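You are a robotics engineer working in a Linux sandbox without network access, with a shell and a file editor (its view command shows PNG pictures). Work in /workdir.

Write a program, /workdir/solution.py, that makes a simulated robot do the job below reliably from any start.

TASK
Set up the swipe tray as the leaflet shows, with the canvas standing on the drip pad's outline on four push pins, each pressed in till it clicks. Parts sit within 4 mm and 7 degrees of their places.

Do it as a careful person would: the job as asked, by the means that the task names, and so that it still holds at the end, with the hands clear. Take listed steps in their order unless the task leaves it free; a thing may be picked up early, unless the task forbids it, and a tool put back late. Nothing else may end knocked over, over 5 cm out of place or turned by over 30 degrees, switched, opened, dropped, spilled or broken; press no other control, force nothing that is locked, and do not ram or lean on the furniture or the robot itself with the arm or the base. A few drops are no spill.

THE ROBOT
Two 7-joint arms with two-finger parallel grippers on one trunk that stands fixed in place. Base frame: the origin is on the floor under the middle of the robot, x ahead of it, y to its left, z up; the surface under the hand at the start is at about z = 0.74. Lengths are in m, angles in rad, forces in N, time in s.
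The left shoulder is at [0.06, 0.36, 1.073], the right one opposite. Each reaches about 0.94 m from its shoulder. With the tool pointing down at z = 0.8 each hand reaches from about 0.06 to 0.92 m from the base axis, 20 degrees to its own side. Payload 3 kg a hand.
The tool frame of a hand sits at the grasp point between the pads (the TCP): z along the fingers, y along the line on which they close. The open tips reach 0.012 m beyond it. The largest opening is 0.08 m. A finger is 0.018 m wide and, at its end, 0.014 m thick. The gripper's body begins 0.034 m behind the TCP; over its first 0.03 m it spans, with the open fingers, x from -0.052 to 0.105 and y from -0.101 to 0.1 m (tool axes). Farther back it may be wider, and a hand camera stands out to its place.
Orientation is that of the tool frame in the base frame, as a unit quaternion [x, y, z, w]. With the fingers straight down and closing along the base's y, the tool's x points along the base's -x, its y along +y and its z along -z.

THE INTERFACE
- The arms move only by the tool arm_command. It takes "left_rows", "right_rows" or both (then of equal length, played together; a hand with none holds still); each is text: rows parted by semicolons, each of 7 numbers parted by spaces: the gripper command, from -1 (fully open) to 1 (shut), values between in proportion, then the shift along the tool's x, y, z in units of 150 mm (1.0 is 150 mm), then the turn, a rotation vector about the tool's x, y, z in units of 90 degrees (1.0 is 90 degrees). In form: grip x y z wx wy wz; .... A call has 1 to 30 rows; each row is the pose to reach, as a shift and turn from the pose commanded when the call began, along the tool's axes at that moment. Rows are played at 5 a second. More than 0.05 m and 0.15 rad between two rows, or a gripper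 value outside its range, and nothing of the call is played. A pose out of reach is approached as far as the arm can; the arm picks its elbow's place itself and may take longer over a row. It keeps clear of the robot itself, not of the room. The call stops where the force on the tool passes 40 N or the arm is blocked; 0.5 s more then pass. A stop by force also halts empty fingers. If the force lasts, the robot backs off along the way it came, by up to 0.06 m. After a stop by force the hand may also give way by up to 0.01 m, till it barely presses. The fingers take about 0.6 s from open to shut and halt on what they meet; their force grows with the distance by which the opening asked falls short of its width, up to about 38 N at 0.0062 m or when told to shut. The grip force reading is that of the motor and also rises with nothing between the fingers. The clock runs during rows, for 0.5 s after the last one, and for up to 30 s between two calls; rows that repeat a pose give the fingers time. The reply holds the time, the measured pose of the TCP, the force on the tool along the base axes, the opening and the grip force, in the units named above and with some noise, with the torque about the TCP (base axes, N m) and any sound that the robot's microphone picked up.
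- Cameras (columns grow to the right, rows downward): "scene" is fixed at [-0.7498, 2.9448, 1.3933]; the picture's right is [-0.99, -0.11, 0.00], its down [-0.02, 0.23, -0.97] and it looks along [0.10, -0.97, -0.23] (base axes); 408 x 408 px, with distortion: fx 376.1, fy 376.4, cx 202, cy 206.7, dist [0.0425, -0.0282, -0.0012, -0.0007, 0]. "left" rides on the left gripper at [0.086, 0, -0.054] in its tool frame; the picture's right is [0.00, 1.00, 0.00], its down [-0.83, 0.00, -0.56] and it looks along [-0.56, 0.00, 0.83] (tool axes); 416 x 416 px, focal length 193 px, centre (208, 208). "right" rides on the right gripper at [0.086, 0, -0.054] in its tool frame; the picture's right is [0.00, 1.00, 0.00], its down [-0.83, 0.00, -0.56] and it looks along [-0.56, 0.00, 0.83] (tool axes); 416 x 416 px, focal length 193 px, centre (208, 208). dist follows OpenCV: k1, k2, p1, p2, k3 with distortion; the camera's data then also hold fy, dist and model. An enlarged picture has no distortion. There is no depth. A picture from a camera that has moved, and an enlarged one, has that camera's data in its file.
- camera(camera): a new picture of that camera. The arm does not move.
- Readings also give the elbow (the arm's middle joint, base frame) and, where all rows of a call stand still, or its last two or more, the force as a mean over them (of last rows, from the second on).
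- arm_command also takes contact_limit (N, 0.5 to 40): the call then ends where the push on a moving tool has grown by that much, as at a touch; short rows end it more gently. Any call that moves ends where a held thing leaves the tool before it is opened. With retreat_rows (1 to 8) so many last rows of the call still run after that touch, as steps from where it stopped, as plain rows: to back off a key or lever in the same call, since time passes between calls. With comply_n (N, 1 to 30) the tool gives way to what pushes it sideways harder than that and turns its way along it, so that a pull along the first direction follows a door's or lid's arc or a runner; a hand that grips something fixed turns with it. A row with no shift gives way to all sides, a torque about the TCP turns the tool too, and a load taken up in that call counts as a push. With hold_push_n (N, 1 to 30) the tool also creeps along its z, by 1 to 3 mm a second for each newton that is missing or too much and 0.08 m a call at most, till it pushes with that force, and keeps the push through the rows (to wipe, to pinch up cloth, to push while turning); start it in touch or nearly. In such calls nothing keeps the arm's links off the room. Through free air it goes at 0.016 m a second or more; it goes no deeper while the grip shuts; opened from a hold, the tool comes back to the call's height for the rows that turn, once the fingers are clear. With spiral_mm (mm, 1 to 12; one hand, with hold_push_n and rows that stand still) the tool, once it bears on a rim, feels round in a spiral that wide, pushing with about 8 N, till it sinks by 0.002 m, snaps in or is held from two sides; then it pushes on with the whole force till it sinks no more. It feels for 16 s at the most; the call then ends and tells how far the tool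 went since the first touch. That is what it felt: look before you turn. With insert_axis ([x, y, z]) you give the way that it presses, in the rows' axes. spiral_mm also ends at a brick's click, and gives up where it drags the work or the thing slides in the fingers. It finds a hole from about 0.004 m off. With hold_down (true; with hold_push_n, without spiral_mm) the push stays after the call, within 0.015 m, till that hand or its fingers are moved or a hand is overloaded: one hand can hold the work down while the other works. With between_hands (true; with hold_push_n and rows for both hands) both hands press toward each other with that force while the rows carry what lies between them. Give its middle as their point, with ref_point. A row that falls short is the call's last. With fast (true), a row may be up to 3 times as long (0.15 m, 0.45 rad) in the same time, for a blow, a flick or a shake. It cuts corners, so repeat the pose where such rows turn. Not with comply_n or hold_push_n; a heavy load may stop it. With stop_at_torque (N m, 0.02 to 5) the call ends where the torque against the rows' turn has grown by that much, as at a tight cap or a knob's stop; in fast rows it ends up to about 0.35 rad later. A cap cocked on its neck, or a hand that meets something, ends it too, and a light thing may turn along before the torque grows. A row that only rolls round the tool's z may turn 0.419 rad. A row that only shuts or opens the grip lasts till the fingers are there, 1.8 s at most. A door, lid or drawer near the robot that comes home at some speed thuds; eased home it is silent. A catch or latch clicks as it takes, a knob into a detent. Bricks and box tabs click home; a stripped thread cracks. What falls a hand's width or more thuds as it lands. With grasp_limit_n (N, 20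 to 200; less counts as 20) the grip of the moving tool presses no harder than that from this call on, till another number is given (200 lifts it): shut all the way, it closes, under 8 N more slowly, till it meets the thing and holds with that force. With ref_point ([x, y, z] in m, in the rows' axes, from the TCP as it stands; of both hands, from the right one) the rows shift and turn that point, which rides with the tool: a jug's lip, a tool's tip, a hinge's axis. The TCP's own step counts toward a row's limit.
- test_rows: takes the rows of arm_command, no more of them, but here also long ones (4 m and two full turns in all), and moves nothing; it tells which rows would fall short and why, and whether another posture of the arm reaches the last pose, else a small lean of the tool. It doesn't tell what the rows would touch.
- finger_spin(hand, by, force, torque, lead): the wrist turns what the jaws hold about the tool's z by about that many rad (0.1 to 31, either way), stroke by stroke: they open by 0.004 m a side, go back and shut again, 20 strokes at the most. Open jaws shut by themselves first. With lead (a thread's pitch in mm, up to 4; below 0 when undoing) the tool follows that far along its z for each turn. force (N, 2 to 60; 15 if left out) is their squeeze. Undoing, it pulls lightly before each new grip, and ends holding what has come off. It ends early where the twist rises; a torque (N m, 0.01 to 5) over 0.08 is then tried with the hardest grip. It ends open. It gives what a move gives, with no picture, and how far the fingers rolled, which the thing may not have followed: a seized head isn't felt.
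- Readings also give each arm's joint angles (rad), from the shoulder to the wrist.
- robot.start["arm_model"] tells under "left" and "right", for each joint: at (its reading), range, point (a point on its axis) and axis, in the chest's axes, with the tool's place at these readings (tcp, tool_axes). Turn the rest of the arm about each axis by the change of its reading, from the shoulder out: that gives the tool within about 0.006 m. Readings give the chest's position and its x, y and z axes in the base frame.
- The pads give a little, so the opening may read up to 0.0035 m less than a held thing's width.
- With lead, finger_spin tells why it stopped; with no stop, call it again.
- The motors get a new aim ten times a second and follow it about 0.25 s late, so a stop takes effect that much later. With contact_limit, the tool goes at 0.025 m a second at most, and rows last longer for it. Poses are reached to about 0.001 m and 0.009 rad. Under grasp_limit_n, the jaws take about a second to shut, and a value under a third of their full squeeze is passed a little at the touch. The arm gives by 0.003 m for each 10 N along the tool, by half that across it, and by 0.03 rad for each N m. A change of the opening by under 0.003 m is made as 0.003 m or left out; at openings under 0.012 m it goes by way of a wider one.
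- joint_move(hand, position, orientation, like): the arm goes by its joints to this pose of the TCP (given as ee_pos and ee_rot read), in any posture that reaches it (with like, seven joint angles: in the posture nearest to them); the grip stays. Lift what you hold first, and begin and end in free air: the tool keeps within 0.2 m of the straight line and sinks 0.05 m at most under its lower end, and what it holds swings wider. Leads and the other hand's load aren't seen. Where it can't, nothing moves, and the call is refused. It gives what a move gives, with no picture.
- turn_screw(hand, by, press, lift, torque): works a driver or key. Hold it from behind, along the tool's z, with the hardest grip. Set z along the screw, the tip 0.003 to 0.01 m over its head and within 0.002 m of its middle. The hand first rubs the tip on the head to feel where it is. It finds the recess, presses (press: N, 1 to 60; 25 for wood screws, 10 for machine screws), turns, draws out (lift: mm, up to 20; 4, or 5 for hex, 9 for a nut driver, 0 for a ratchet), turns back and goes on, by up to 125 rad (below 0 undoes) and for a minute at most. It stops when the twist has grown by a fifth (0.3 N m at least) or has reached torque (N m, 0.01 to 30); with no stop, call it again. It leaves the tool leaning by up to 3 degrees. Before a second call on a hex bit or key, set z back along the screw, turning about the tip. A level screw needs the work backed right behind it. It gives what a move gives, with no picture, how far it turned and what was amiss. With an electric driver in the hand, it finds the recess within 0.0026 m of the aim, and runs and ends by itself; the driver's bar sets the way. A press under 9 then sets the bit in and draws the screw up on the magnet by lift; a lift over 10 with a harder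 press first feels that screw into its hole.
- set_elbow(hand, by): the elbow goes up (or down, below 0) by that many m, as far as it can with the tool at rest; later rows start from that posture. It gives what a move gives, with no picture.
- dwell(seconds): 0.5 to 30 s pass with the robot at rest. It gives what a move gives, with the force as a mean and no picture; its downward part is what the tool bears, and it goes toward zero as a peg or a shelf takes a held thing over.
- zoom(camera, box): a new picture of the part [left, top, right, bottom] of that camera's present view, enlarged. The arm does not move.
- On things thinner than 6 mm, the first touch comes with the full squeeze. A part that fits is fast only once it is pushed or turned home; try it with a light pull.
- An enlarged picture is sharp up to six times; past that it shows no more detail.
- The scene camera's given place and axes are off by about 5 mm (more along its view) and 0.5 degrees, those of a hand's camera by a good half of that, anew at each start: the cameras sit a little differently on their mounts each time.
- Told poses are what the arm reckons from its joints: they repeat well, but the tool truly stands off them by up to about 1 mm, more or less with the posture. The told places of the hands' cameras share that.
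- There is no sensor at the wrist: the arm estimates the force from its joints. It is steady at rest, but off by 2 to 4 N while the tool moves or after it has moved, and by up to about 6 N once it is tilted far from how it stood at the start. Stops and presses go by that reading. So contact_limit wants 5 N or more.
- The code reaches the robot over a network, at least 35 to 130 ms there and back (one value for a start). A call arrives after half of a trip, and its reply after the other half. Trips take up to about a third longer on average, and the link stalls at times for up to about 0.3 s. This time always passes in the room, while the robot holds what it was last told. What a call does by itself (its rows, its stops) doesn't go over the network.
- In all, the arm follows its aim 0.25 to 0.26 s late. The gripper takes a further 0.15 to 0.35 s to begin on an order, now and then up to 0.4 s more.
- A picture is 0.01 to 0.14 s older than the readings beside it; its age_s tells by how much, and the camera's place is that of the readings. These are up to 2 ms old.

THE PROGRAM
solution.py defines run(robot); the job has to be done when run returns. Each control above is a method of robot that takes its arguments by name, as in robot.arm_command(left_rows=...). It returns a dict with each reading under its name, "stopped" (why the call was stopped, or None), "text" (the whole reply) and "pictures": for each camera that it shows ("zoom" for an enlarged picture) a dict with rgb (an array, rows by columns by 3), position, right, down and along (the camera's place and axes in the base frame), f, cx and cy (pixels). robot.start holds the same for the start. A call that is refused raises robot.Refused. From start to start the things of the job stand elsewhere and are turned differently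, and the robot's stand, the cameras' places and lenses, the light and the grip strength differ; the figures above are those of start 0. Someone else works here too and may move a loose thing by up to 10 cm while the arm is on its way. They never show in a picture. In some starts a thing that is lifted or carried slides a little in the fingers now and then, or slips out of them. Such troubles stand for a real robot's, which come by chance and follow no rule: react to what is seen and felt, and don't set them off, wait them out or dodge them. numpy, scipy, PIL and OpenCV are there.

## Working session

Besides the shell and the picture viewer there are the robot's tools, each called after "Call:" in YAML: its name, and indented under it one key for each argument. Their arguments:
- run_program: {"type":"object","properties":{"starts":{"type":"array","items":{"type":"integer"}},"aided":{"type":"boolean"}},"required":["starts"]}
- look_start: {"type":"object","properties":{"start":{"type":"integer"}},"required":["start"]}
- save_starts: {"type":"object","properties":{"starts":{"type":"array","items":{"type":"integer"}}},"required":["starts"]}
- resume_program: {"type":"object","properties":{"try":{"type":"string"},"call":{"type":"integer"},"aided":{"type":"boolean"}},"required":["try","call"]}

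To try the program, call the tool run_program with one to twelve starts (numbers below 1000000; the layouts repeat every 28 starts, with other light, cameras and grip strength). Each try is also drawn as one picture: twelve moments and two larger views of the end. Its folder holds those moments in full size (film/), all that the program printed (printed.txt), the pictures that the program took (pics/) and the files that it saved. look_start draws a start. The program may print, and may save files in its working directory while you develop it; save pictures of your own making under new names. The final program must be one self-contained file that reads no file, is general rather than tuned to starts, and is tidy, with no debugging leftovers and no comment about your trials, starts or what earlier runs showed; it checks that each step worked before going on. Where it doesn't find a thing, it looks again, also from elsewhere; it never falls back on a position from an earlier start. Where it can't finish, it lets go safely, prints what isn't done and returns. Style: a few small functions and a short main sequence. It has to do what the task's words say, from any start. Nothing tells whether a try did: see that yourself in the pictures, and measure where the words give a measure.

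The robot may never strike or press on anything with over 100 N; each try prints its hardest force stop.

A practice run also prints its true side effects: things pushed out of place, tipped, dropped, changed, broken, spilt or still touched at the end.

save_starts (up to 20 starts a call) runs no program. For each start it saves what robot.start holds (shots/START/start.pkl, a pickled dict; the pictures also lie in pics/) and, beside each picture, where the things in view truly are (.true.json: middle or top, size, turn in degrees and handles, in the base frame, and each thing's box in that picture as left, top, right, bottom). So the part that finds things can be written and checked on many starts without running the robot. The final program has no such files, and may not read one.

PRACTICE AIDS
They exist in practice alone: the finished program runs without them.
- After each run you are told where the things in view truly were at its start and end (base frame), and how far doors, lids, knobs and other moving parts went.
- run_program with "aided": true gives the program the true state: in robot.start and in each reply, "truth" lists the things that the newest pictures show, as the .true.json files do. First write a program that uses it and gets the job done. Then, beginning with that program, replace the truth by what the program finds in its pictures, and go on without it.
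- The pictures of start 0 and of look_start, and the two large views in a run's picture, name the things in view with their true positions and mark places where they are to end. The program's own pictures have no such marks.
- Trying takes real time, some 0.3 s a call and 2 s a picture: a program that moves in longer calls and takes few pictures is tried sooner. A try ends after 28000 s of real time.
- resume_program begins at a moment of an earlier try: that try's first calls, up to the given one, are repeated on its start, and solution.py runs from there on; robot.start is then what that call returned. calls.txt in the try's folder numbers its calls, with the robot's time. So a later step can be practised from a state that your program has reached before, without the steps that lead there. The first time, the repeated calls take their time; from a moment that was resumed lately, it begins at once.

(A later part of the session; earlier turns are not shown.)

```bash
cd /workdir; cat dev/p3_sight.py
```

```text
# ---------------------------------------------------------------- pictures

class View:
    """A picture with its camera, and a mask of what the hand leaves free."""

    def __init__(self, picture, mount, balance=1):
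        self.rgb = np.asarray(picture["rgb"] * balance, np.float32)
        axes = np.column_stack([picture[name] for name in ("right", "down", "along")])
        self.told = pose(picture["position"], Rotation.from_matrix(axes).as_matrix())
        self.frame = self.told @ mount
        self.focal = picture["f"]
        self.centre = np.array([picture["cx"], picture["cy"]]) - 0.5
        self.free = np.ones(self.rgb.shape[:2], np.uint8)
        self.blurred, self.trust = {}, 10

    @property
    def eye(self):
        return self.frame[:3, 3]

    def pixels(self, points):
        local = (np.asarray(points) - self.eye) @ self.frame[:3, :3]
        return self.centre + self.focal * local[..., :2] / np.maximum(local[..., 2:], 0.002)

    def hide(self, points):
        """Mask the convex outline of these points."""
        cv2.fillConvexPoly(self.free, cv2.convexHull(np.round(self.pixels(points)).astype(np.int32)), 0)
        self.blurred = {}

    def hide_hand(self, tool, opening):
        fingers, body = hand_blocks(opening)
        for block in fingers + body[:1]:
            self.hide(apply(tool, block.surface(1)))

    def colours(self, points, blur=0):
        """The colours seen at points in the room; NaN where they are hidden or outside."""
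        blur = round(2 * blur) / 2
        if blur not in self.blurred:
            image = cv2.GaussianBlur(self.rgb, (0, 0), blur) if blur else self.rgb
            self.blurred[blur] = np.where(self.free[..., None], image, np.float32(np.nan))
        flat = self.pixels(points).reshape(-1, 2).astype(np.float32)
        padded = np.resize(flat, (len(flat) // 2048 + 1, 2048, 2))
        found = cv2.remap(self.blurred[blur], padded, None, cv2.INTER_LINEAR, borderValue=(np.nan,) * 4)
        return found.reshape(-1, 3)[:len(flat)].reshape(np.shape(points))


def share(first, second, floor=25):
    return (first - second) / (first + second + floor)


def green(rgb):
    r, g, b = np.moveaxis(rgb, -1, 0)
    return np.clip(5 * np.minimum(share(g, r) - 0.03, 1.5 * share(g, b)), 0, 1)


def red(rgb):
    r, g, b = np.moveaxis(rgb, -1, 0)
    return np.clip(6 * (share(r, g) - 0.2), 0, 1) * np.clip(3 - 8 * share(g, b), 0, 1)


def purple(rgb):
    r, g, b = np.moveaxis(rgb, -1, 0)
    return np.clip(10 * np.minimum(share(b, g), 2 * share(r, g)), 0, 1)


def painted(paint):
    """A feature: how much a colour is like this paint, in light or in shade."""
    def likeness(rgb):
        shade = np.clip(rgb @ paint / np.dot(paint, paint), 0.6, 1.3)[..., None] * paint
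        return np.exp(-np.sum((rgb - shade) ** 2, -1) / np.sum(shade ** 2, -1) / (0.03 + np.std(paint) / np.mean(paint) / 3) ** 2)
    return likeness


def wooden(rgb):
    return 6 * share(rgb[..., 0], rgb[..., 2])


def bluish(rgb):
    return -wooden(rgb)


def bright(rgb):
    return np.log(rgb.mean(-1) + 10)


def dark(rgb):
    return -bright(rgb)


def edge_of(feature):
    """A cue: the feature is stronger inside an edge than outside."""
    return lambda inner, middle, outer: feature(inner) - feature(outer)


def line_of(feature):
    """A cue: the feature is stronger on a line than on both its sides."""
    return lambda inner, middle, outer: feature(middle) - np.maximum(feature(inner), feature(outer))


def any_edge(inner, middle, outer):
    return 4 * np.linalg.norm(share(inner, outer), axis=-1)


class Model:
    """What a thing looks like: solids whose outline shows by a cue, and marks that show by their own.

    A hollow thing gives the solids that it truly consists of as its walls."""

    def __init__(self, solids, cue=None, marks=(), walls=None):
        self.solids, self.cue, self.marks = solids, cue, marks
        self.skin, coarse = skin_of(walls or solids, 0.002), skin_of(solids, 0.005)
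        self.hull = coarse[spatial.ConvexHull(coarse).vertices]
        self.radius = np.linalg.norm(self.hull, axis=1).max()

    def outline(self, eye):
        """The points of the silhouette with their outward normals, and those of the creases within it."""
        points, tangents = joined(*[solid.curves(eye) for solid in self.solids])
        rays = unit(points - eye)
        normals = unit(np.cross(tangents, rays))
        depths = 2 * self.radius * np.linspace(-1, 1, 41) ** 3
        along = points[:, None] + depths[:, None] * rays[:, None]
        outer, inner = (np.any([solid.holds(along + side * normals[:, None]) for solid in self.solids], 0)
                        for side in (0.0003, -0.0003))
        border = outer.any(1) != inner.any(1)
        crease = ~border & ~(outer & inner)[:, depths < -0.0005].any(1)
        normals = np.where(inner.any(1)[:, None], normals, -normals)
        return (points[border], normals[border]), (points[crease], normals[crease])

    def edges(self, frame, view, fine=False):
        """For each cue the points to look at, their normals across the line of sight, and its width."""
        eye = apply(inverse(frame), view.eye)
        found = []
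        if self.cue:
            border, creases = self.outline(eye)
            found = [(*joined(border, creases), any_edge, 0) if fine else (*border, self.cue, 0)]
        for (points, tangents), cue, width in self.marks if eye[2] > 0 or not self.cue else ():
            found.append((points, unit(np.cross(tangents, points - eye)), cue, width))
        return [(apply(frame, points), normals @ frame[:3, :3].T, cue, width)
                for points, normals, cue, width in found if len(points)]


def trace(view, points, normals, cue, width, reach):
    """How far along each normal the cue is strongest, and how strong it is there (NaN where hidden)."""
    pixel = np.linalg.norm(points.mean(0) - view.eye) / view.focal
    step = max(reach / 16, pixel / 4)
    gap = int(np.ceil(max(width, 1.3 * pixel, reach / 8) / step))
    count = max(int(reach / step), 3)
    offsets = step * np.arange(-count - gap, count + gap + 1)
    colours = view.colours(points[:, None] + offsets[:, None] * normals[:, None])
    colours = ndimage.convolve1d(colours, np.ones(gap | 1) / (gap | 1), axis=1, mode="nearest")
    response = cue(colours[:, :-2 * gap], colours[:, gap:-gap], colours[:, 2 * gap:])
    hidden = np.isnan(response[:, count - 1:count + 2]).any(1)
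    response, offsets = np.nan_to_num(response), offsets[gap:-gap]
    best = (response / (response.max(1, keepdims=True) + 0.3) * (1 - 0.4 * (offsets / reach) ** 2)).argmax(1)
    strength = response[np.arange(len(best)), best]
    near = np.abs(np.arange(len(offsets)) - best[:, None]) <= gap
    weights = near * np.maximum(response - 0.6 * strength[:, None], 0) + 1e-9
    return weights @ offsets / weights.sum(1), np.where(hidden, np.nan, strength)


def observe(model, frame, view, reach):
    """The model's edges in a view: points, normals, how far off they show and how clearly."""
    found = []
    for points, normals, cue, width in model.edges(frame, view, fine=reach < 0.0012):
        offsets, strength = trace(view, points, normals, cue, width, reach)
        seen = ~np.isnan(strength)
        found.append((points[seen], normals[seen], offsets[seen], np.clip(5 * strength[seen] - 0.25, 0, 1)))
    return joined(*found)


def levers(points, normals, frame):
    """How far points move along their normals for a small shift and turn of a frame that carries them."""
    return np.c_[normals, np.cross(points - frame[:3, 3], normals)]


def nudged(frame, change):
    return pose(frame[:3, 3] + change[:3], twist(change)[:3, :3] @ frame[:3, :3])


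def robust_solve(rows, offsets, weights, scale, stiffness):
    change = np.zeros(rows.shape[1])
    for spread in scale * np.array([2, 1, 0.7, 0.5, 0.4]):
        trust = weights / (1 + ((offsets - rows @ change) / spread) ** 2) ** 2
        change = np.linalg.solve(rows.T @ (rows * trust[:, None]) + np.diag(stiffness), rows.T @ (trust * offsets))
    return change


FREE = np.array([1, 1, 1, 1e-4, 1e-4, 1e-4]) * 0.02
LEVEL = FREE + [0, 0, 0, 1e6, 1e6, 0]
FLAT = LEVEL + [0, 0, 1e6, 0, 0, 0]
COARSE, FINE = (4, 3, 2, 1.5), (1.1, 1, 0.7)


def fit(model, frame, views, reaches, stiffness=FREE):
    """Move a model onto its edges in the views; gives its frame and the share of its edges that agree.

    Each view may slip a little against the others, as the arm's told poses do."""
    slips, trusts = np.zeros((len(views), 3)), np.repeat([view.trust for view in views], 3)
    for reach in mm(*reaches):
        found = []
        for own, slip, view in zip(np.eye(len(views)), slips, views):
            points, normals, offsets, weights = observe(model, shifted(frame, slip), view, reach)
            found.append((np.c_[levers(points, normals, frame), np.kron(own, normals)], offsets, weights))
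        rows, offsets, weights = joined(*found)
        change = robust_solve(rows, offsets, weights, reach / 2, np.r_[stiffness, trusts])
        frame, slips = nudged(frame, change), slips + change[6:].reshape(-1, 3)
    agree = weights * np.exp(-((offsets - rows @ change) / (0.4 * reach)) ** 2)
    return frame, agree.sum() / max(len(agree), 30)


def refit(model, frame, view, reaches):
    """A flat fit in one view, with the agreement in the direction where the edges agree least."""
    frame, agreement = fit(model, frame, [view], reaches, FLAT)
    _, normals, offsets, weights = observe(model, frame, view, 0.002)
    facing = (normals @ ring(1, 0, 24)[0].T) ** 2
    return frame, min(agreement, *((weights * (np.abs(offsets) < 0.001)) @ facing + 4) / (facing.sum(0) + 4))


def scores(model, frame, shifts, views, slack):
    """How well the model's edges show within slack of their places, for each shift of its frame."""
    total, count = 0, 1e-9
    for view in views:
        pixel = np.linalg.norm(frame[:3, 3] - view.eye) / view.focal
        for points, normals, cue, width in model.edges(frame, view, fine=slack < 0.0012):
            pick = slice(None, None, int(len(points) * slack / 0.12) + 1)
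            spots, across = points[pick] + shifts[:, None], max(width, slack, pixel) * normals[pick]
            response = cue(*view.colours(np.array([spots - across, spots, spots + across]), 0.4 * slack / pixel))
            total = total + np.nansum(np.sqrt(np.clip(response, 0, 1)), 1)
            count = count + np.sum(np.where(np.isnan(response), 0.3, 1), 1)
    return total / count + np.zeros(len(shifts))


def search(model, frames, shifts, views, slack):
    """Each frame at its best shift, the best of them first."""
    tables = [scores(model, frame, shifts, views, slack) for frame in frames]
    order = np.argsort([-table.max() for table in tables])
    return [shifted(frames[k], shifts[tables[k].argmax()]) for k in order]


def cube(step, count, depth=None):
    """Shifts on a lattice of step mm, count steps to each side."""
    depth = count if depth is None else depth
    return grid(*[np.arange(-n, n + 1) * step / 1000 for n in (count, count, depth)])


def turned(frame, yaws):
    return [pose(frame[:3, 3], turn(Z, yaw) @ frame[:3, :3]) for yaw in yaws]


def best_of(fits):
    return max(fits, key=lambda found: found[1])


def polish(model, frame, views, stiffness=FREE):
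    """A fine fit that also tries the near neighbours of a frame, since edges that lie close are easily mistaken."""
    best = fit(model, frame, views, FINE, stiffness)
    loose = np.diag(stiffness < 1)[3:][stiffness[3:] < 1] * 0.002 / model.radius
    shifts = cube(1.2, 3, 3 * (stiffness[2] < 1))
    for _ in range(3):
        frames = [nudged(best[0], change) for change in (np.zeros(6), *loose, *-loose)]
        starts = search(model, frames, shifts, views, 0.001)[:3]
        rival = best_of(fit(model, start, views, FINE, stiffness) for start in starts)
        if rival[1] < best[1] + 0.01:
            break
        best = rival
    return best


def locate(model, frames, shifts, views, stiffness=FREE):
    """The best fit from these frames and shifts, and its agreement."""
    starts = search(model, frames, shifts, views, 0.003)[:6]
    fits = sorted((fit(model, start, views, COARSE + FINE, stiffness) for start in starts), key=lambda found: -found[1])
    return best_of(polish(model, frame, views, stiffness) for frame, _ in fits[:2])
```

```bash
cd /workdir; cat dev/p4_arm.py dev/p4b_ground.py
```

```text
# ---------------------------------------------------------------- the arms

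class Chain:
    """The kinematics of one arm, for many postures at once."""

    def __init__(self, model, chest):
        self.zero = np.array(model["at"])
        self.low, self.high = np.array(model["range"]).T
        self.low[3] = 0.55
        self.points = np.array(model["point"]) + chest
        self.axes = unit(model["axis"])
        axes = Rotation.from_matrix(np.array(model["tool_axes"]).T).as_matrix()
        self.tool = pose(np.array(model["tcp"]) + chest, axes)

    def forward(self, postures):
        """The tool's poses, and a point on each joint's axis with that axis."""
        frame = np.tile(np.eye(4), (len(postures), 1, 1))
        points, axes = [], []
        for point, axis, by in zip(self.points, self.axes, (postures - self.zero).T):
            points.append(frame[:, :3, :3] @ point + frame[:, :3, 3])
            axes.append(frame[:, :3, :3] @ axis)
            cross = np.cross(np.eye(3), axis)
            joint = np.tile(np.eye(4), (len(postures), 1, 1))
            joint[:, :3, :3] += np.sin(by)[:, None, None] * cross + (1 - np.cos(by))[:, None, None] * (cross @ cross)
            joint[:, :3, 3] = point - joint[:, :3, :3] @ point
            frame = frame @ joint
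        return frame @ self.tool, np.stack(points, 1), np.stack(axes, 1)

    def solve(self, goals, seeds, steps=40):
        """Postures for the goal poses, found from the seeds, and whether each reaches its goal."""
        postures = np.array(seeds, float)
        middle, half = (self.low + self.high) / 2, (self.high - self.low) / 2
        for left in range(steps, -1, -1):
            tools, points, axes = self.forward(postures)
            spin = Rotation.from_matrix(goals[..., :3, :3] @ tools[:, :3, :3].transpose(0, 2, 1)).as_rotvec()
            error = np.concatenate([goals[..., :3, 3] - tools[:, :3, 3], 0.3 * spin], 1)
            if not left:
                return postures, np.linalg.norm(error, axis=1) < 0.001
            jacobian = np.concatenate([np.cross(axes, tools[:, None, :3, 3] - points), 0.3 * axes], 2)
            ease = -0.25 * ((postures - middle) / half) ** 7 * (left > 3)
            error -= np.einsum("nji,nj->ni", jacobian, ease)
            weights = np.linalg.solve(jacobian.transpose(0, 2, 1) @ jacobian + 2e-4 * np.eye(6), error[..., None])
            change = (jacobian @ weights)[..., 0] + ease
            change /= np.maximum(1, np.abs(change).max(1, keepdims=True) / 0.35)
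            postures = np.clip(postures + change, self.low + 0.08, self.high - 0.08)


class Arm:
    """One arm with its gripper and camera, moved in base coordinates."""

    def __init__(self, robot, side):
        self.robot, self.side, self.sign = robot, side, 1 if side == "left" else -1
        self.chain = Chain(robot.start["arm_model"][side], np.array(robot.start["chest position"]))
        self.mount, self.balance = np.eye(4), 1
        self.opening = 0.08
        self.held = self.hold = None
        self.clicked = False
        self.read(robot.start)
        self.camera = inverse(self.tool) @ View(robot.start["pictures"][side], self.mount).told

    def read(self, reply):
        self.clicked |= "snap" in reply["text"] or "click" in reply["text"]
        axes = Rotation.from_quat(reply[self.side + "_ee_rot"]).as_matrix()
        self.tool = pose(reply[self.side + "_ee_pos"], axes)
        self.width = reply[self.side + "_grip_width"]
        self.force = np.array(reply[self.side + "_wrist_force"])
        self.posture = np.array(reply[self.side + "_joint angles"])
        if self.held:
            self.held.frame = self.tool @ self.hold
        return reply["stopped"]

    def rows(self, poses, openings=None):
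        openings = [self.opening] * len(poses) if openings is None else openings
        scale = np.repeat([0.15, np.pi / 2], 3)
        rows = [[1 - opening / 0.04, *(untwist(inverse(self.tool) @ frame) / scale)]
                for frame, opening in zip(poses, openings)]
        return "; ".join(" ".join(f"{value:.5f}" for value in row) for row in rows)

    def play(self, poses, openings=None, **options):
        """Run through the poses; tells why the arm was stopped, if it was."""
        openings = [self.opening] * len(poses) if openings is None else openings
        for first in range(0, len(poses), 30):
            part = slice(first, first + 30)
            rows = self.rows(poses[part], openings[part])
            self.opening = openings[part][-1]
            stopped = self.read(self.robot.arm_command(**{self.side + "_rows": rows}, **options))
            if stopped:
                return stopped
        return None

    def move(self, goal, step=0.04, **options):
        return self.play(between(self.tool, goal, step), **options)

    def grip(self, opening, **options):
        self.play([self.tool], [opening], **options)
        return self.width

    def take(self, thing, frame):
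        """Note that a thing rides in the fingers, now at that frame."""
        self.held, self.hold, thing.frame = thing, inverse(self.tool) @ frame, frame

    def swing(self, goal, posture):
        quaternion = Rotation.from_matrix(goal[:3, :3]).as_quat()
        return self.read(self.robot.joint_move(hand=self.side, position=goal[:3, 3].tolist(),
                                               orientation=quaternion.tolist(), like=posture.tolist()))

    def view(self, picture):
        view = View(picture, self.mount, self.balance)
        view.hide_hand(self.tool, self.width)
        return view

    def look(self):
        return self.view(self.robot.camera(camera=self.side)["pictures"][self.side])

    def zoom(self, point, radius):
        """An enlarged picture of a ball round a point."""
        local = apply(inverse(self.tool @ self.camera @ self.mount), point)
        depth = max(local[2], 0.02)
        half = int(np.clip(193 * radius * np.linalg.norm(local) / depth ** 2, 35, 208))
        u, v = np.clip(208 + 193 * local[:2] / depth, half, 416 - half).astype(int).tolist()
        reply = self.robot.zoom(camera=self.side, box=[u - half, v - half, u + half, v + half])
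        return self.view(reply["pictures"]["zoom"])

    def aimed(self, point, distance, yaw, lean):
        """The tool's pose that sees a point clear of the fingers, the line of sight leaning by lean."""
        axes = turn(Z, yaw) @ turn(Y, 17 - lean) @ DOWN
        sight = turn(Z, yaw) @ turn(Y, -lean) @ -Z
        return pose(point - distance * sight - axes @ self.camera[:3, 3], axes)

    def postures(self, goals, ground):
        """The easiest posture for each goal and its cost, which is endless where there is none."""
        seeds = np.array([self.posture] + [[0, 0, 0, 2, 0, 1, roll] for roll in (-2.6, -0.8, 1)])
        found, reached = self.chain.solve(np.repeat(goals, len(seeds), 0), np.tile(seeds, (len(goals), 1)))
        strain = (2 * found - self.chain.low - self.chain.high) / (self.chain.high - self.chain.low)
        costs = 2 * (strain ** 12).sum(1) + 0.3 * (found[:, [2, 4]] ** 2).sum(1) ** 0.5
        costs += 0.1 * np.linalg.norm(found - self.posture, axis=1)
        costs = np.where(reached & ground.clears(self.links(found), 8, 0.008), costs, np.inf).reshape(len(goals), -1)
        return found.reshape(len(goals), -1, 7)[np.arange(len(goals)), costs.argmin(1)], costs.min(1)

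    def links(self, postures):
        """Points round the forearm and the wrist."""
        joints = self.chain.forward(postures)[1]
        centres = np.linspace(joints[:, 3], joints[:, 4], 6, axis=1)
        ball = 0.07 * unit(grid(*[(-1, 0, 1)] * 3))
        return (centres[:, :, None] + ball).reshape(len(postures), -1, 3)

    def go(self, goals, ground, efforts=0):
        """Travel to the handiest of the goals."""
        postures, costs = self.postures(np.array(goals), ground)
        costs = costs + efforts
        if not np.isfinite(costs.min()):
            raise Trouble(f"the {self.side} arm does not reach that far")
        self.travel(goals[costs.argmin()], postures[costs.argmin()], ground)

    def travel(self, goal, posture, ground):
        """Go to the goal over the top of all things: up, across by the joints, and down."""
        load = apply(self.hold, self.held.model.hull) if self.held else np.zeros((0, 3))
        points = np.concatenate([*hand_points(round(self.width, 2)), load])
        for level in min(goal[2, 3], self.tool[2, 3]) + mm(0, 40, 80, 130, 190, 260, 340):
            ends = np.array([shifted(end, max(level - end[2, 3], 0) * Z) for end in (self.tool, goal)])
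            postures, reached = self.chain.solve(ends, [self.posture, posture])
            way = np.linspace(*postures, 40)
            swept = np.concatenate([carried(self.chain.forward(way)[0], points), self.links(way)], 1)
            if reached.all() and ground.clears(swept, 16, 0.016).all():
                break
        else:
            raise Trouble(f"the {self.side} arm finds no free way")
        self.reach(ends[0])
        try:
            self.swing(ends[1], postures[1])
        except self.robot.Refused:
            self.reach(ends[1])
        self.reach(goal)

    def misses(self, goal, metres, radians):
        off = untwist(inverse(self.tool) @ goal)
        return np.linalg.norm(off[:3]) > metres or np.linalg.norm(off[3:]) > radians

    def reach(self, goal, **options):
        """Move straight to the goal, which has to be reached."""
        for _ in range(2):
            if self.misses(goal, 0.002, 0.015) and self.move(goal, **options):
                break
        if self.misses(goal, 0.003, 0.04):
            raise Trouble(f"the {self.side} hand was held up")


# ---------------------------------------------------------------- room to move

@functools.cache
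def hand_points(opening):
    fingers, body = hand_blocks(opening)
    return skin_of(fingers, 0.004), skin_of(body, 0.01)


def carried(frames, points):
    return points @ frames[:, :3, :3].transpose(0, 2, 1) + frames[:, None, :3, 3]


def opening_for(width, margin):
    return np.minimum(width + (1.5 * margin + 4) / 1000, 0.08)


class Ground:
    """A map of the height of all things, in cells of 1 mm, widened by several margins (mm)."""
    CORNER, SIZE = np.array([0.0, -1.0]), np.array([1300, 2000])

    def __init__(self, things, table):
        heights = np.full(self.SIZE, table, np.float32)
        for thing in things:
            points = apply(thing.frame, thing.model.skin).astype(np.float32)
            np.maximum.at(heights, self.cells(points), points[:, 2])
        self.layers = {}
        for margin in range(1, 17):
            shape = cv2.MORPH_RECT if margin % 2 else cv2.MORPH_CROSS
            heights = cv2.dilate(heights, cv2.getStructuringElement(shape, (3, 3)))
            if margin in (2, 4, 8, 16):
                self.layers[margin] = heights

    def cells(self, points):
        cells = np.clip(((points[..., :2] - self.CORNER) * 1000).astype(int), 0, self.SIZE - 1)
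        return cells[..., 0], cells[..., 1]

    def height(self, points, margin=2):
        return self.layers[margin][self.cells(points)]

    def clears(self, points, margin, above):
        return (points[..., 2] > self.height(points, margin) + above).all(-1)

    def room(self, tools, widths):
        """For each pose of a hand round a thing that wide: the margin left to its fingers, 0 if none."""
        fingers, body = hand_points(0)
        sides = np.sign(fingers[:, 1:2]) / 2
        room = np.zeros(len(tools), int)
        for trying in np.array_split(np.arange(len(tools)), len(tools) // 500 + 1):
            for margin in (2, 4, 8):
                spread = opening_for(widths[trying], margin)[:, None] * tools[trying, :3, 1]
                trying = trying[self.clears(carried(tools[trying], fingers) + sides * spread[:, None], margin, 0.0015)]
                trying = trying[self.clears(carried(tools[trying], body), 2 * margin, margin / 500)]
                room[trying] = margin
        return room
```

```bash
cd /workdir; cat dev/p5_things.py
```

```text
# ---------------------------------------------------------------- the things of the job
# The board's frame has its origin in the middle of the pad's outline, with the wells toward +x.

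TABLE, BOARD_TOP, TRAY_FLOOR = -12.8, -3.8, -0.8
PAINTS = {"white": (200, 200, 200), "copper": (168, 95, 51), "teal": (20, 90, 114),
          "navy": (48, 55, 80), "umber": (60, 42, 29), "yellow": (195, 172, 18)}
WELLS = {colour: (143.5, 150 - 60 * k) for k, colour in enumerate(PAINTS)}
SLOT, TUBE = (0, 158), (0, -158)
CARD_HOLDER, STYLUS_HOLDER = (190, -265), (188, -361)
SOCKETS = [(168, y) for y in (234, 281, 328, 375)]
HOLES = [(x, y) for x in (-86.5, 86.5) for y in (-61, 61)]

OUTLINE = (rectangle((-81.1, 81.1), (-107.1, 107.1), 0), line_of(dark), 0.0022)
PAD = Model([Block((-90, 90), (-130, 130), (-1, 0))], marks=[OUTLINE])
BOARD = Model(
    [Block((-107, 223), (-410, 410), (TABLE, BOARD_TOP)), Block((-97, 183), (-190, 190), (BOARD_TOP, TRAY_FLOOR)),
     Block((-92, 92), (-130, 130), (TRAY_FLOOR, 0)),
     *[Block((x - 2, x + 2), (-190, 190), (0, 12)) for x in (-95, 181)],
     *[Block((-97, 183), (y - 2, y + 2), (0, 12)) for y in (-188, 188)],
     Block((-40, 40), (152.5, 163.5), (0, 22)), Lathe((0, 10), (45, 10), at=TUBE),
     Block((181, 197), (-292, -238), (BOARD_TOP, 12)), Lathe((BOARD_TOP, 10), (41, 10), at=STYLUS_HOLDER),
     *[Lathe((0, 24.3), (14, 24.3), at=well) for well in WELLS.values()],
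     *[Lathe((BOARD_TOP, 12.7), (9, 12.7), at=socket) for socket in SOCKETS]],
    marks=[OUTLINE, (rectangle((-92.5, 92.5), (-130, 130), 0), edge_of(bluish), 0),
           (rectangle((-107, 223), (-410, 410), BOARD_TOP, 0.016), edge_of(wooden), 0),
           (joined(*[ring(0.0229, 0.014, 16, mm(*well)) for well in WELLS.values()]), line_of(bright), 0.002)])
HOLE = Model([Block((-5, 5), (-5, 5), (-1, 0))], marks=[(ring(0.005, 0, 32), line_of(dark), 0.001)])
LEAFLET = Model([Ridge((-152, 42), (-212, 212), (0, 266))], marks=[
    (polygon(mm((-147, -210, 0), (-147, 210, 0), (0, 210, 265), (0, -210, 265)), 0.016), edge_of(bright), 0)])
LIMITS = Model([Block((-400, 400), (y - 2, y + 2), (699, 700)) for y in (-780, 900)])


class Part(Model):
    """A model of something to be handled.

    It rests on a level floor at its tilts, the handiest first, or stands at its perches on the board.
    Its loose grasps only serve to get it out of a tight place."""

    def __init__(self, *looks, tint, tilts, grasps, loose=(), perches=(), round=True, squeeze=200):
        super().__init__(*looks)
        self.tint, self.tilts, self.perches, self.round, self.squeeze = tint, tilts, perches, round, squeeze
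        self.hover = max(0.05, self.radius) * Z
        self.attitudes = np.concatenate([self.resting(tilt, 20 if self.radius < 0.04 else 10) for tilt in tilts])
        self.spins = np.array(turned(np.eye(4), range(0, 360, 15) if round else [0]))
        self.grasps, self.widths, self.efforts = map(np.array, zip(*[self.centred(*grasp) for grasp in [*grasps, *loose]]))
        self.firm = np.arange(len(self.grasps)) < len(grasps)

    def resting(self, tilt, step):
        """The part's frames at rest on the origin with that tilt, in every direction."""
        axes = turn(Y, tilt)
        frame = pose(-np.min(self.skin @ axes[2]) * Z, axes)
        return np.array(turned(frame, [0] if self.round and tilt % 180 == 0 else range(0, 360, step)))

    def centred(self, tool, effort):
        """A grasp set midway on what lies between its pads, with the width of that."""
        x, y, z = apply(inverse(tool), self.skin).T
        y = y[(np.abs(x) < 0.009) & (np.abs(y) < 0.04) & (z > -0.008) & (z < 0.011)]
        return tool @ pose((y.min() + y.max()) / 2 * Y), np.ptp(y), effort


class Thing:
    """Something on the table, by its model and its frame."""

    def __init__(self, name, model, frame):
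        self.name, self.model, self.frame = name, model, frame

    @property
    def place(self):
        return self.frame[:3, 3]

    @property
    def tilt(self):
        return angle(self.frame[:3, 2], Z)


def grasps_at(points, pitches, backs, rolls=(0,), yaw=0, effort=0):
    """Tool poses on points of a part with their effort: pitched, rolled, and drawn back by some mm."""
    return [(pose(mm(*point), turn(Z, yaw) @ turn(Y, pitch) @ DOWN @ turn(Z, roll)) @ pose(mm(0, 0, -back)),
             effort + (back / 12) ** 2 + (back / 11) ** 6)
            for point, pitch, back, roll in itertools.product(points, pitches, backs, rolls)]


def along_z(*heights):
    return [(0, 0, height) for height in heights]


SIDEWAYS = (-120, -105, -90, -75, -60, 60, 75, 90, 105, 120)
PIN_HEAD = ((-11.5, 12.35), (-9.65, 12.35), (-6, 6), (3.5, 6), (7.4, 11.05), (10.35, 11.05), (11.5, 0.2))
PIN = Part([Lathe(*PIN_HEAD), Lathe((-21.5, 0.1), (-18, 1.1), (-11, 1.1))], edge_of(green), tint=green,
           tilts=(41, 94, 180), perches=[pose(mm(*socket, 20.5)) for socket in SOCKETS],
           grasps=grasps_at(along_z(8.9), (0, -5, 5, *range(10, 131, 10), *range(-130, 0, 10)), (0, 6.5))
           + grasps_at(along_z(-10.5), range(90, 271, 10), (4, 7.5), effort=0.5),
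           loose=grasps_at(along_z(0, -8, 8), SIDEWAYS, (7, 10.3, 14.2), range(-75, 91, 15)))
CARD = Part([Block((-3.5, 3.5), (-34.3, 34.3), (22.5, 37.6)), Block((-0.8, 0.8), (-35, 35), (-37.3, 23))],
            edge_of(red), tint=red, tilts=(88,), perches=[pose(mm(*CARD_HOLDER, 34))], round=False,
            grasps=grasps_at([(0, y, 30) for y in (0, -20, 20)], (0, *range(-45, 46, 10)), (0,), (0, 180), yaw=90)
            + grasps_at(along_z(30), (*range(30, 91, 10), *range(-90, -29, 10)), (10, 11), (0, 180), effort=5))
STYLUS = Part([Lathe((-65, 1), (-50, 4.35), (47.7, 4.35), (54.2, 1.4), (57, 1.4), (58, 3), (61, 4), (64, 2.6), (65, 0.2))],
              edge_of(purple), tint=purple, tilts=(90,), perches=[pose(mm(*STYLUS_HOLDER, 61.2))],
              grasps=grasps_at(along_z(35, 15), (0, *range(-85, 90, 10)), (0, 9.5)))


def pot_model(paint):
    tint = painted(np.float32(paint))

    def cue(inner, middle, outer):
        return np.maximum(tint(inner) - tint(outer), 0.3 * any_edge(inner, middle, outer))

    return Part([Lathe((-22.5, 17.7), (18, 23.2), (18.1, 25), (22.4, 25), (22.5, 22.2))], cue, tint=tint,
                tilts=(0, 80, 180), squeeze=20, grasps=grasps_at(along_z(20), range(0, 360, 10), (0, 5)),
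                loose=grasps_at(along_z(0), SIDEWAYS, (5,), (0, 90)))


POTS = {f"{colour} pot": pot_model(paint) for colour, paint in PAINTS.items()}


@functools.cache
def canvas_model(pinned):
    """The canvas with pins in these holes. Its z axis points out of its back, its x axis along its length."""
    pins = [Lathe(*np.add(PIN_HEAD, (20, 0)), at=hole) for hole in pinned]
    solids = [Block((-101.5, 101.5), (-76, 76), (-8.5, 8.5)), *pins]
    walls = [*[Block((-101.5, 101.5), ys, (-8.5, 8.5)) for ys in ((-76, -50), (50, 76))],
             *[Block(xs, (-76, 76), (-8.5, 8.5)) for xs in ((-101.5, -75.5), (75.5, 101.5))],
             Block((-101.5, 101.5), (-76, 76), (-8.5, -6.5)), *pins]
    marks = [(rectangle((-96.5, 96.5), (-71, 71), 8.5), edge_of(wooden), 0),
             (rectangle((-75.5, 75.5), (-50, 50), 8.5, 0.004), edge_of(bluish), 0),
             *[(ring(0.005, 0.0085, 12, mm(*hole)), line_of(dark), 0.001) for hole in HOLES if hole not in pinned]]
    grasps = grasps_at(grid((-88.5, 88.5), (0, -20, 20), (0,)), (0,), (8,), (0, 180), yaw=90, effort=0.3)
    grasps += grasps_at(grid((0, -40, 40), (-63, 63), (0,)), (0,), (8,), (0, 180))
    return Part(solids, any_edge, marks, walls, tint=lambda rgb: 1 - np.abs(wooden(rgb)), round=False, grasps=grasps,
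                tilts=(0, 180) if len(pinned) == len(HOLES) else (0,))


def fingertips():
    """The edges of the two open finger pads that the hand's own camera sees."""
    edges = [((8.8, 41.5, 10.25), (8.8, 47.5, 10.25), Z), ((8.8, 49.4, -3), (8.8, 49.4, 8), Y),
             ((-8.8, 41.5, -4.8), (-8.8, 46.5, -4.8), -Z), ((-8.8, 40.1, -3.5), (-8.8, 40.1, 0.5), -Y)]
    lines = [(np.linspace(mm(*start), mm(*end), 6) * mirror, np.tile(np.cross(out * mirror, X), (6, 1)))
             for start, end, out in edges for mirror in ([1, 1, 1], [1, -1, 1])]
    return Model([Block((-9, 9), (-50, 50), (-5, 10))], marks=[(joined(*lines), edge_of(dark), 0)])


FINGERTIPS = fingertips()


def solve_mount(pad, views, tool, fingers):
    """The true place of a camera on its mount, the pad's frame and the misfit, from views of the pad and the fingers."""
    mount = np.eye(4)
    for reach in mm(12, 8, 5, 3, 2, 1.5):
        found = []
        for view in views + [fingers]:
            view.frame = view.told @ mount
            if view is fingers:
                points, normals, offsets, weights = observe(FINGERTIPS, tool, view, min(reach, 0.008))
                moves, weights = np.zeros((len(points), 6)), 400 * weights
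            else:
                points, normals, offsets, weights = observe(PAD, pad, view, reach)
                moves = levers(points, normals, pad)
            turns = levers(points, normals, view.frame) @ np.kron(np.eye(2), view.frame[:3, :3])
            found.append((np.c_[-turns, moves], offsets, weights))
        rows, offsets, weights = joined(*found)
        change = robust_solve(rows, offsets, weights, max(reach, 0.003), np.r_[FREE, LEVEL])
        mount, pad = mount @ twist(change[:6]), nudged(pad, change[6:])
    return mount, pad, np.sqrt(np.average((offsets - rows @ change) ** 2, weights=weights + 1e-9))
```

```bash
cd /workdir; cat dev/p6_scene.py
```

```text
# ---------------------------------------------------------------- finding things

STANDPOINTS = ((0, 5), (-60, 25), (50, 25), (-20, 35), (-100, 20))


class Scene:
    """The two arms and what is known of the table: the board, the leaflets, loose parts and parts that are set."""

    def __init__(self, robot):
        self.arms = self.left, self.right = Arm(robot, "left"), Arm(robot, "right")
        self.board = Thing("board", BOARD, pose((0.48, 0, 0.753)))
        self.leaflets, self.loose, self.set = [], [], []
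        self.pinned, self.unclicked = (), []
        self.empty, self.spurned = [], []
        self.zones = {"pin": 300, "canvas": 300}
        self.focus = None
        self.clutter = 0.27

    def missing(self):
        """The name, model and number of the parts that are still to be found."""
        parts = [("pin", PIN, len(HOLES) - len(self.pinned)), ("canvas", canvas_model(self.pinned), 1),
                 *[(name, model, 1) for name, model in {**POTS, "card": CARD, "stylus": STYLUS}.items()]]
        return [(name, model, count - len(self.named(name))) for name, model, count in parts
                if count > len(self.named(name))]

    def lose(self, thing):
        """Forget where a part is, all but the zone in which to look for it first."""
        for things in (self.loose, self.set):
            if thing in things and not self.holder(thing):
                things.remove(thing)
                self.zones[thing.name] = np.clip(round(apply(inverse(self.board.frame), thing.place)[1] / 0.15), -2, 2) * 150

    def named(self, name):
        return [thing for thing in self.loose + self.set if thing.name == name]

    def find(self, name):
        if not self.named(name):
            raise Trouble(f"the {name} is not to be found")
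        return self.named(name)[0]

    def finish(self, thing):
        if thing in self.loose:
            self.loose.remove(thing)
            self.set.append(thing)

    def at(self, x, y, z=0):
        return apply(self.board.frame, mm(x, y, z))

    def holder(self, thing):
        return next((arm for arm in self.arms if arm.held is thing), None)

    def standing(self):
        return [thing for thing in self.loose + self.set if not self.holder(thing)]

    def floor(self, things=(), clutter=0):
        limits = Thing("limits", LIMITS, self.board.frame)
        return Ground([self.board, limits, *self.leaflets, *things], self.at(0, 0, TABLE)[2] + clutter)

    def ground(self):
        """The map of all things, raised to the clutter's height while they are not known."""
        return self.floor(self.standing(), self.clutter)

    def arms_for(self, thing):
        """Both arms, the nearer one first."""
        return self.arms if apply(inverse(self.board.frame), thing.place)[1] > -0.12 else self.arms[::-1]

    def other(self, arm):
        return self.right if arm is self.left else self.left

    def park(self, arm):
        """Put an arm out of the way, where its camera has the board in view."""
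        goals = [arm.aimed(self.at(30, 0, 60), 0.65, -arm.sign * yaw, 52) for yaw in (70, 60, 80)]
        if all(arm.misses(goal, 0.06, 0.15) for goal in goals):
            arm.go(goals, self.ground(), np.arange(3))

    def use(self, arm):
        """Make way for an arm; gives the ground for it to move over."""
        self.park(self.other(arm))
        return self.ground()

    def watch(self, arm, point, radius):
        """A picture of a place near an arm, taken by the other one."""
        view = self.other(arm).zoom(point, radius)
        view.trust = 0.5
        view.hide_hand(arm.tool, arm.width)
        view.hide(apply(arm.tool, hand_blocks(0)[1][-1].surface(0.03)))
        view.hide(arm.links(arm.posture[None])[0])
        return view

    def mask(self, view):
        """Hide in a view all things whose place is known."""
        for thing in self.leaflets + self.loose + self.set:
            view.hide(apply(thing.frame, thing.model.hull))
        return view


def glance(scene, arm, point, radius, distance, standpoint):
    """A picture of a place from a standpoint (yaw, lean), or from the nearest that the arm can take."""
    arm = scene.other(arm) if arm.held else arm
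    offers = grid((0, -20, 20, -45, 45), (0, 12)) + standpoint
    goals = [arm.aimed(point, distance, arm.sign * yaw, lean) for yaw, lean in offers]
    arm.go(goals, scene.use(arm), np.abs(offers - standpoint).sum(1) / 10)
    return arm.zoom(point, radius)


def seek_board(old, view):
    """The board's frame in a view, however far it has been moved, and its agreement."""
    starts = search(BOARD, turned(old, range(-15, 16, 3)), cube(8, 20, 0), [view], 0.006)[:4]
    fits = [refit(BOARD, start, view, (8, 5, 3, 2, 1.5)) for start in [old] + starts]
    note('board', *best_of(fits), fits[0][1], best_of(fits)[0][:3, 3] - old[:3, 3], views=[view], model=BOARD)
    return best_of(fits)


def find_board(scene):
    """Measure the board's place; what lies on it has gone along if it was moved."""
    old = scene.board.frame
    for standpoint in STANDPOINTS:
        frame, agreement = seek_board(old, scene.mask(glance(scene, scene.left, scene.at(50, 0), 0.35, 0.5, standpoint)))
        if agreement > 0.45:
            break
    else:
        raise Trouble("the swipe board is not to be seen")
    if np.abs(untwist(inverse(old) @ frame) * [1, 1, 1, 0, 0, 0.25]).max() > 0.004:
        for thing in scene.standing():
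            if apply(thing.frame, thing.model.hull)[:, 2].min() > scene.at(0, 0, TABLE + 5)[2]:
                thing.frame = frame @ inverse(old) @ thing.frame
    scene.board.frame = frame


def board_has_moved(scene, arm):
    """Whether the other arm, from where it is parked, sees the board elsewhere or not at all."""
    old = scene.board.frame
    frame, agreement = seek_board(old, scene.mask(scene.watch(arm, scene.at(50, 0), 0.33)))
    return agreement < 0.3 or np.abs(untwist(inverse(old) @ frame) * [1, 1, 1, 0, 0, 0.2]).max() > 0.006


def find_leaflets(scene):
    """Put the leaflets that stand behind the board on the map."""
    for standpoint in ((0, 35), (-20, 35), (15, 40)):
        view = glance(scene, scene.left, scene.at(380, 200, 80), 1, 0.56, standpoint)
        frames = [turned(pose(scene.at(x, y, TABLE)), range(-20, 21, 2)) for x, y in ((430, 0), (580, 480))]
        fits = [best_of(fit(LEAFLET, start, [view], (12, 8, 6, 5), FLAT)
                        for start in search(LEAFLET, options, cube(8, 18, 0), [view], 0.008)) for options in frames]
        for frame, agreement in fits: note('leaflet', frame, agreement, views=[view], model=LEAFLET)
        scene.leaflets = [Thing("leaflet", LEAFLET, frame) for frame, agreement in fits if agreement > 0.5]
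        if fits[0][1] > 0.6:
            scene.clutter = min(scene.clutter, 0.13)
            return
    raise Trouble("the leaflet is not to be seen")


def calibrate(scene, arm):
    """Find how an arm's camera sits on its mount, and the exact place of the pad."""
    for yaw in (0, 20, -20):
        views = [glance(scene, arm, scene.board.place, 0.15, distance, (yaw + by, lean))
                 for distance, by, lean in ((0.36, 0, 0), (0.3, -70, 38), (0.3, 50, 33))]
        arm.go([pose(scene.at(0, 0, 160), turn(Y, 40) @ DOWN)], scene.floor())
        fingers = arm.zoom(arm.tool[:3, 3], 0.06)
        fingers.free[:] = 1
        mount, pad, misfit = solve_mount(scene.board.frame, views, arm.tool, fingers)
        note('cal', untwist(mount), pad, misfit * 1000, views=views + [fingers], model=PAD)
        if misfit < 0.0012:
            arm.mount, scene.board.frame = mount, pad
            white = np.nanmedian([view.colours(apply(pad, cube(20, 3, 0))) for view in views], (0, 1))
            arm.balance = white.mean() / white
            return
    raise Trouble(f"the {arm.side} camera could not be set by the pad")


def sightings(scene, model, views, centre):
    """The frames at which a model seems to rest in the views of a zone, with their scores."""
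    slack = max(0.003, model.radius / 14)
    spots = centre + cube(1200 * slack, int(0.22 / slack), 0)
    spots[:, 2] = scene.floor().height(spots)
    middle = np.mean(model.attitudes[:, 2, 3]) * Z
    tints = np.sort(np.nan_to_num([model.tint(view.colours(spots + middle, 1.5)) for view in views]), 0)[-2:]
    x, y, z = apply(inverse(scene.board.frame), spots).T
    keep = (tints[0] > 0.2) & (z < 0.02)
    weights = np.sqrt(tints.mean(0)[keep]) * np.where((np.abs(y) < 0.19) & (x > 0.1) & (x < 0.18), 0.7, 1)[keep]
    spots = spots[keep]
    tiles = np.round((spots - centre)[:, :2] / (36 * slack)) @ [1, 100]
    found = []
    for tile, attitude in itertools.product(np.unique(tiles), model.attitudes):
        places = spots[tiles == tile]
        table = scores(model, shifted(attitude, places.mean(0)), places - places.mean(0), views, slack)
        table *= weights[tiles == tile]
        found += [(shifted(attitude, places[k]), table[k]) for k in np.argsort(-table)[:30]]
    for perch in model.perches:
        frame = scene.board.frame @ perch
        found.append((frame, scores(model, frame, cube(1.5, 1), views, slack).max() + 0.05))
    return found


def distinct(scene, model, found):
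    """The best sighting of each place, the best first; places that have disappointed count less."""
    found = [(frame, score * 0.8 ** sum(np.linalg.norm(frame[:3, 3] - place) < 0.02 for place in scene.empty))
             for frame, score in found]
    peaks = []
    for frame, score in sorted(found, key=lambda entry: -entry[1]):
        if score > 0.2 and all(np.linalg.norm(frame[:3, 3] - other[:3, 3]) > 1.05 * model.radius for other, _ in peaks):
            peaks.append((frame, score))
    return peaks


def survey(scene):
    """Find the missing parts: each in its likeliest zone first, and the doubtful ones everywhere."""
    scene.clutter = max(scene.clutter, 0.13)
    find_board(scene)
    views, things = {}, []
    for name, model, count in scene.missing():
        likely, found = scene.zones.get(name, -300), []
        zones = sorted({likely, -300, 0, 300}, key=lambda zone: abs(zone - likely))
        for attempt, (zone, first) in enumerate([(zone, 0) for zone in zones] + [(likely, 2)]):
            if (zone, first) not in views:
                arm = scene.right if zone < 0 else scene.left
                views[zone, first] = [scene.mask(glance(scene, arm, scene.at(75, zone), 0.3, 0.46, standpoint))
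                                      for standpoint in STANDPOINTS[first:first + 3]]
                note('survey', zone, scene.board.frame, views=views[zone, first])
            found += sightings(scene, model, views[zone, first], scene.at(75, zone))
            peaks = distinct(scene, model, found)[:count]
            if len(peaks) == count and peaks[-1][1] > (0.3 if name == "canvas" else 0.4) - 0.04 * attempt:
                break
        note('found', name, *itertools.chain(*distinct(scene, model, found)[:count + 1]))
        things += [Thing(name, model, frame) for frame, _ in peaks]
    scene.loose += things
    scene.clutter = 0
```

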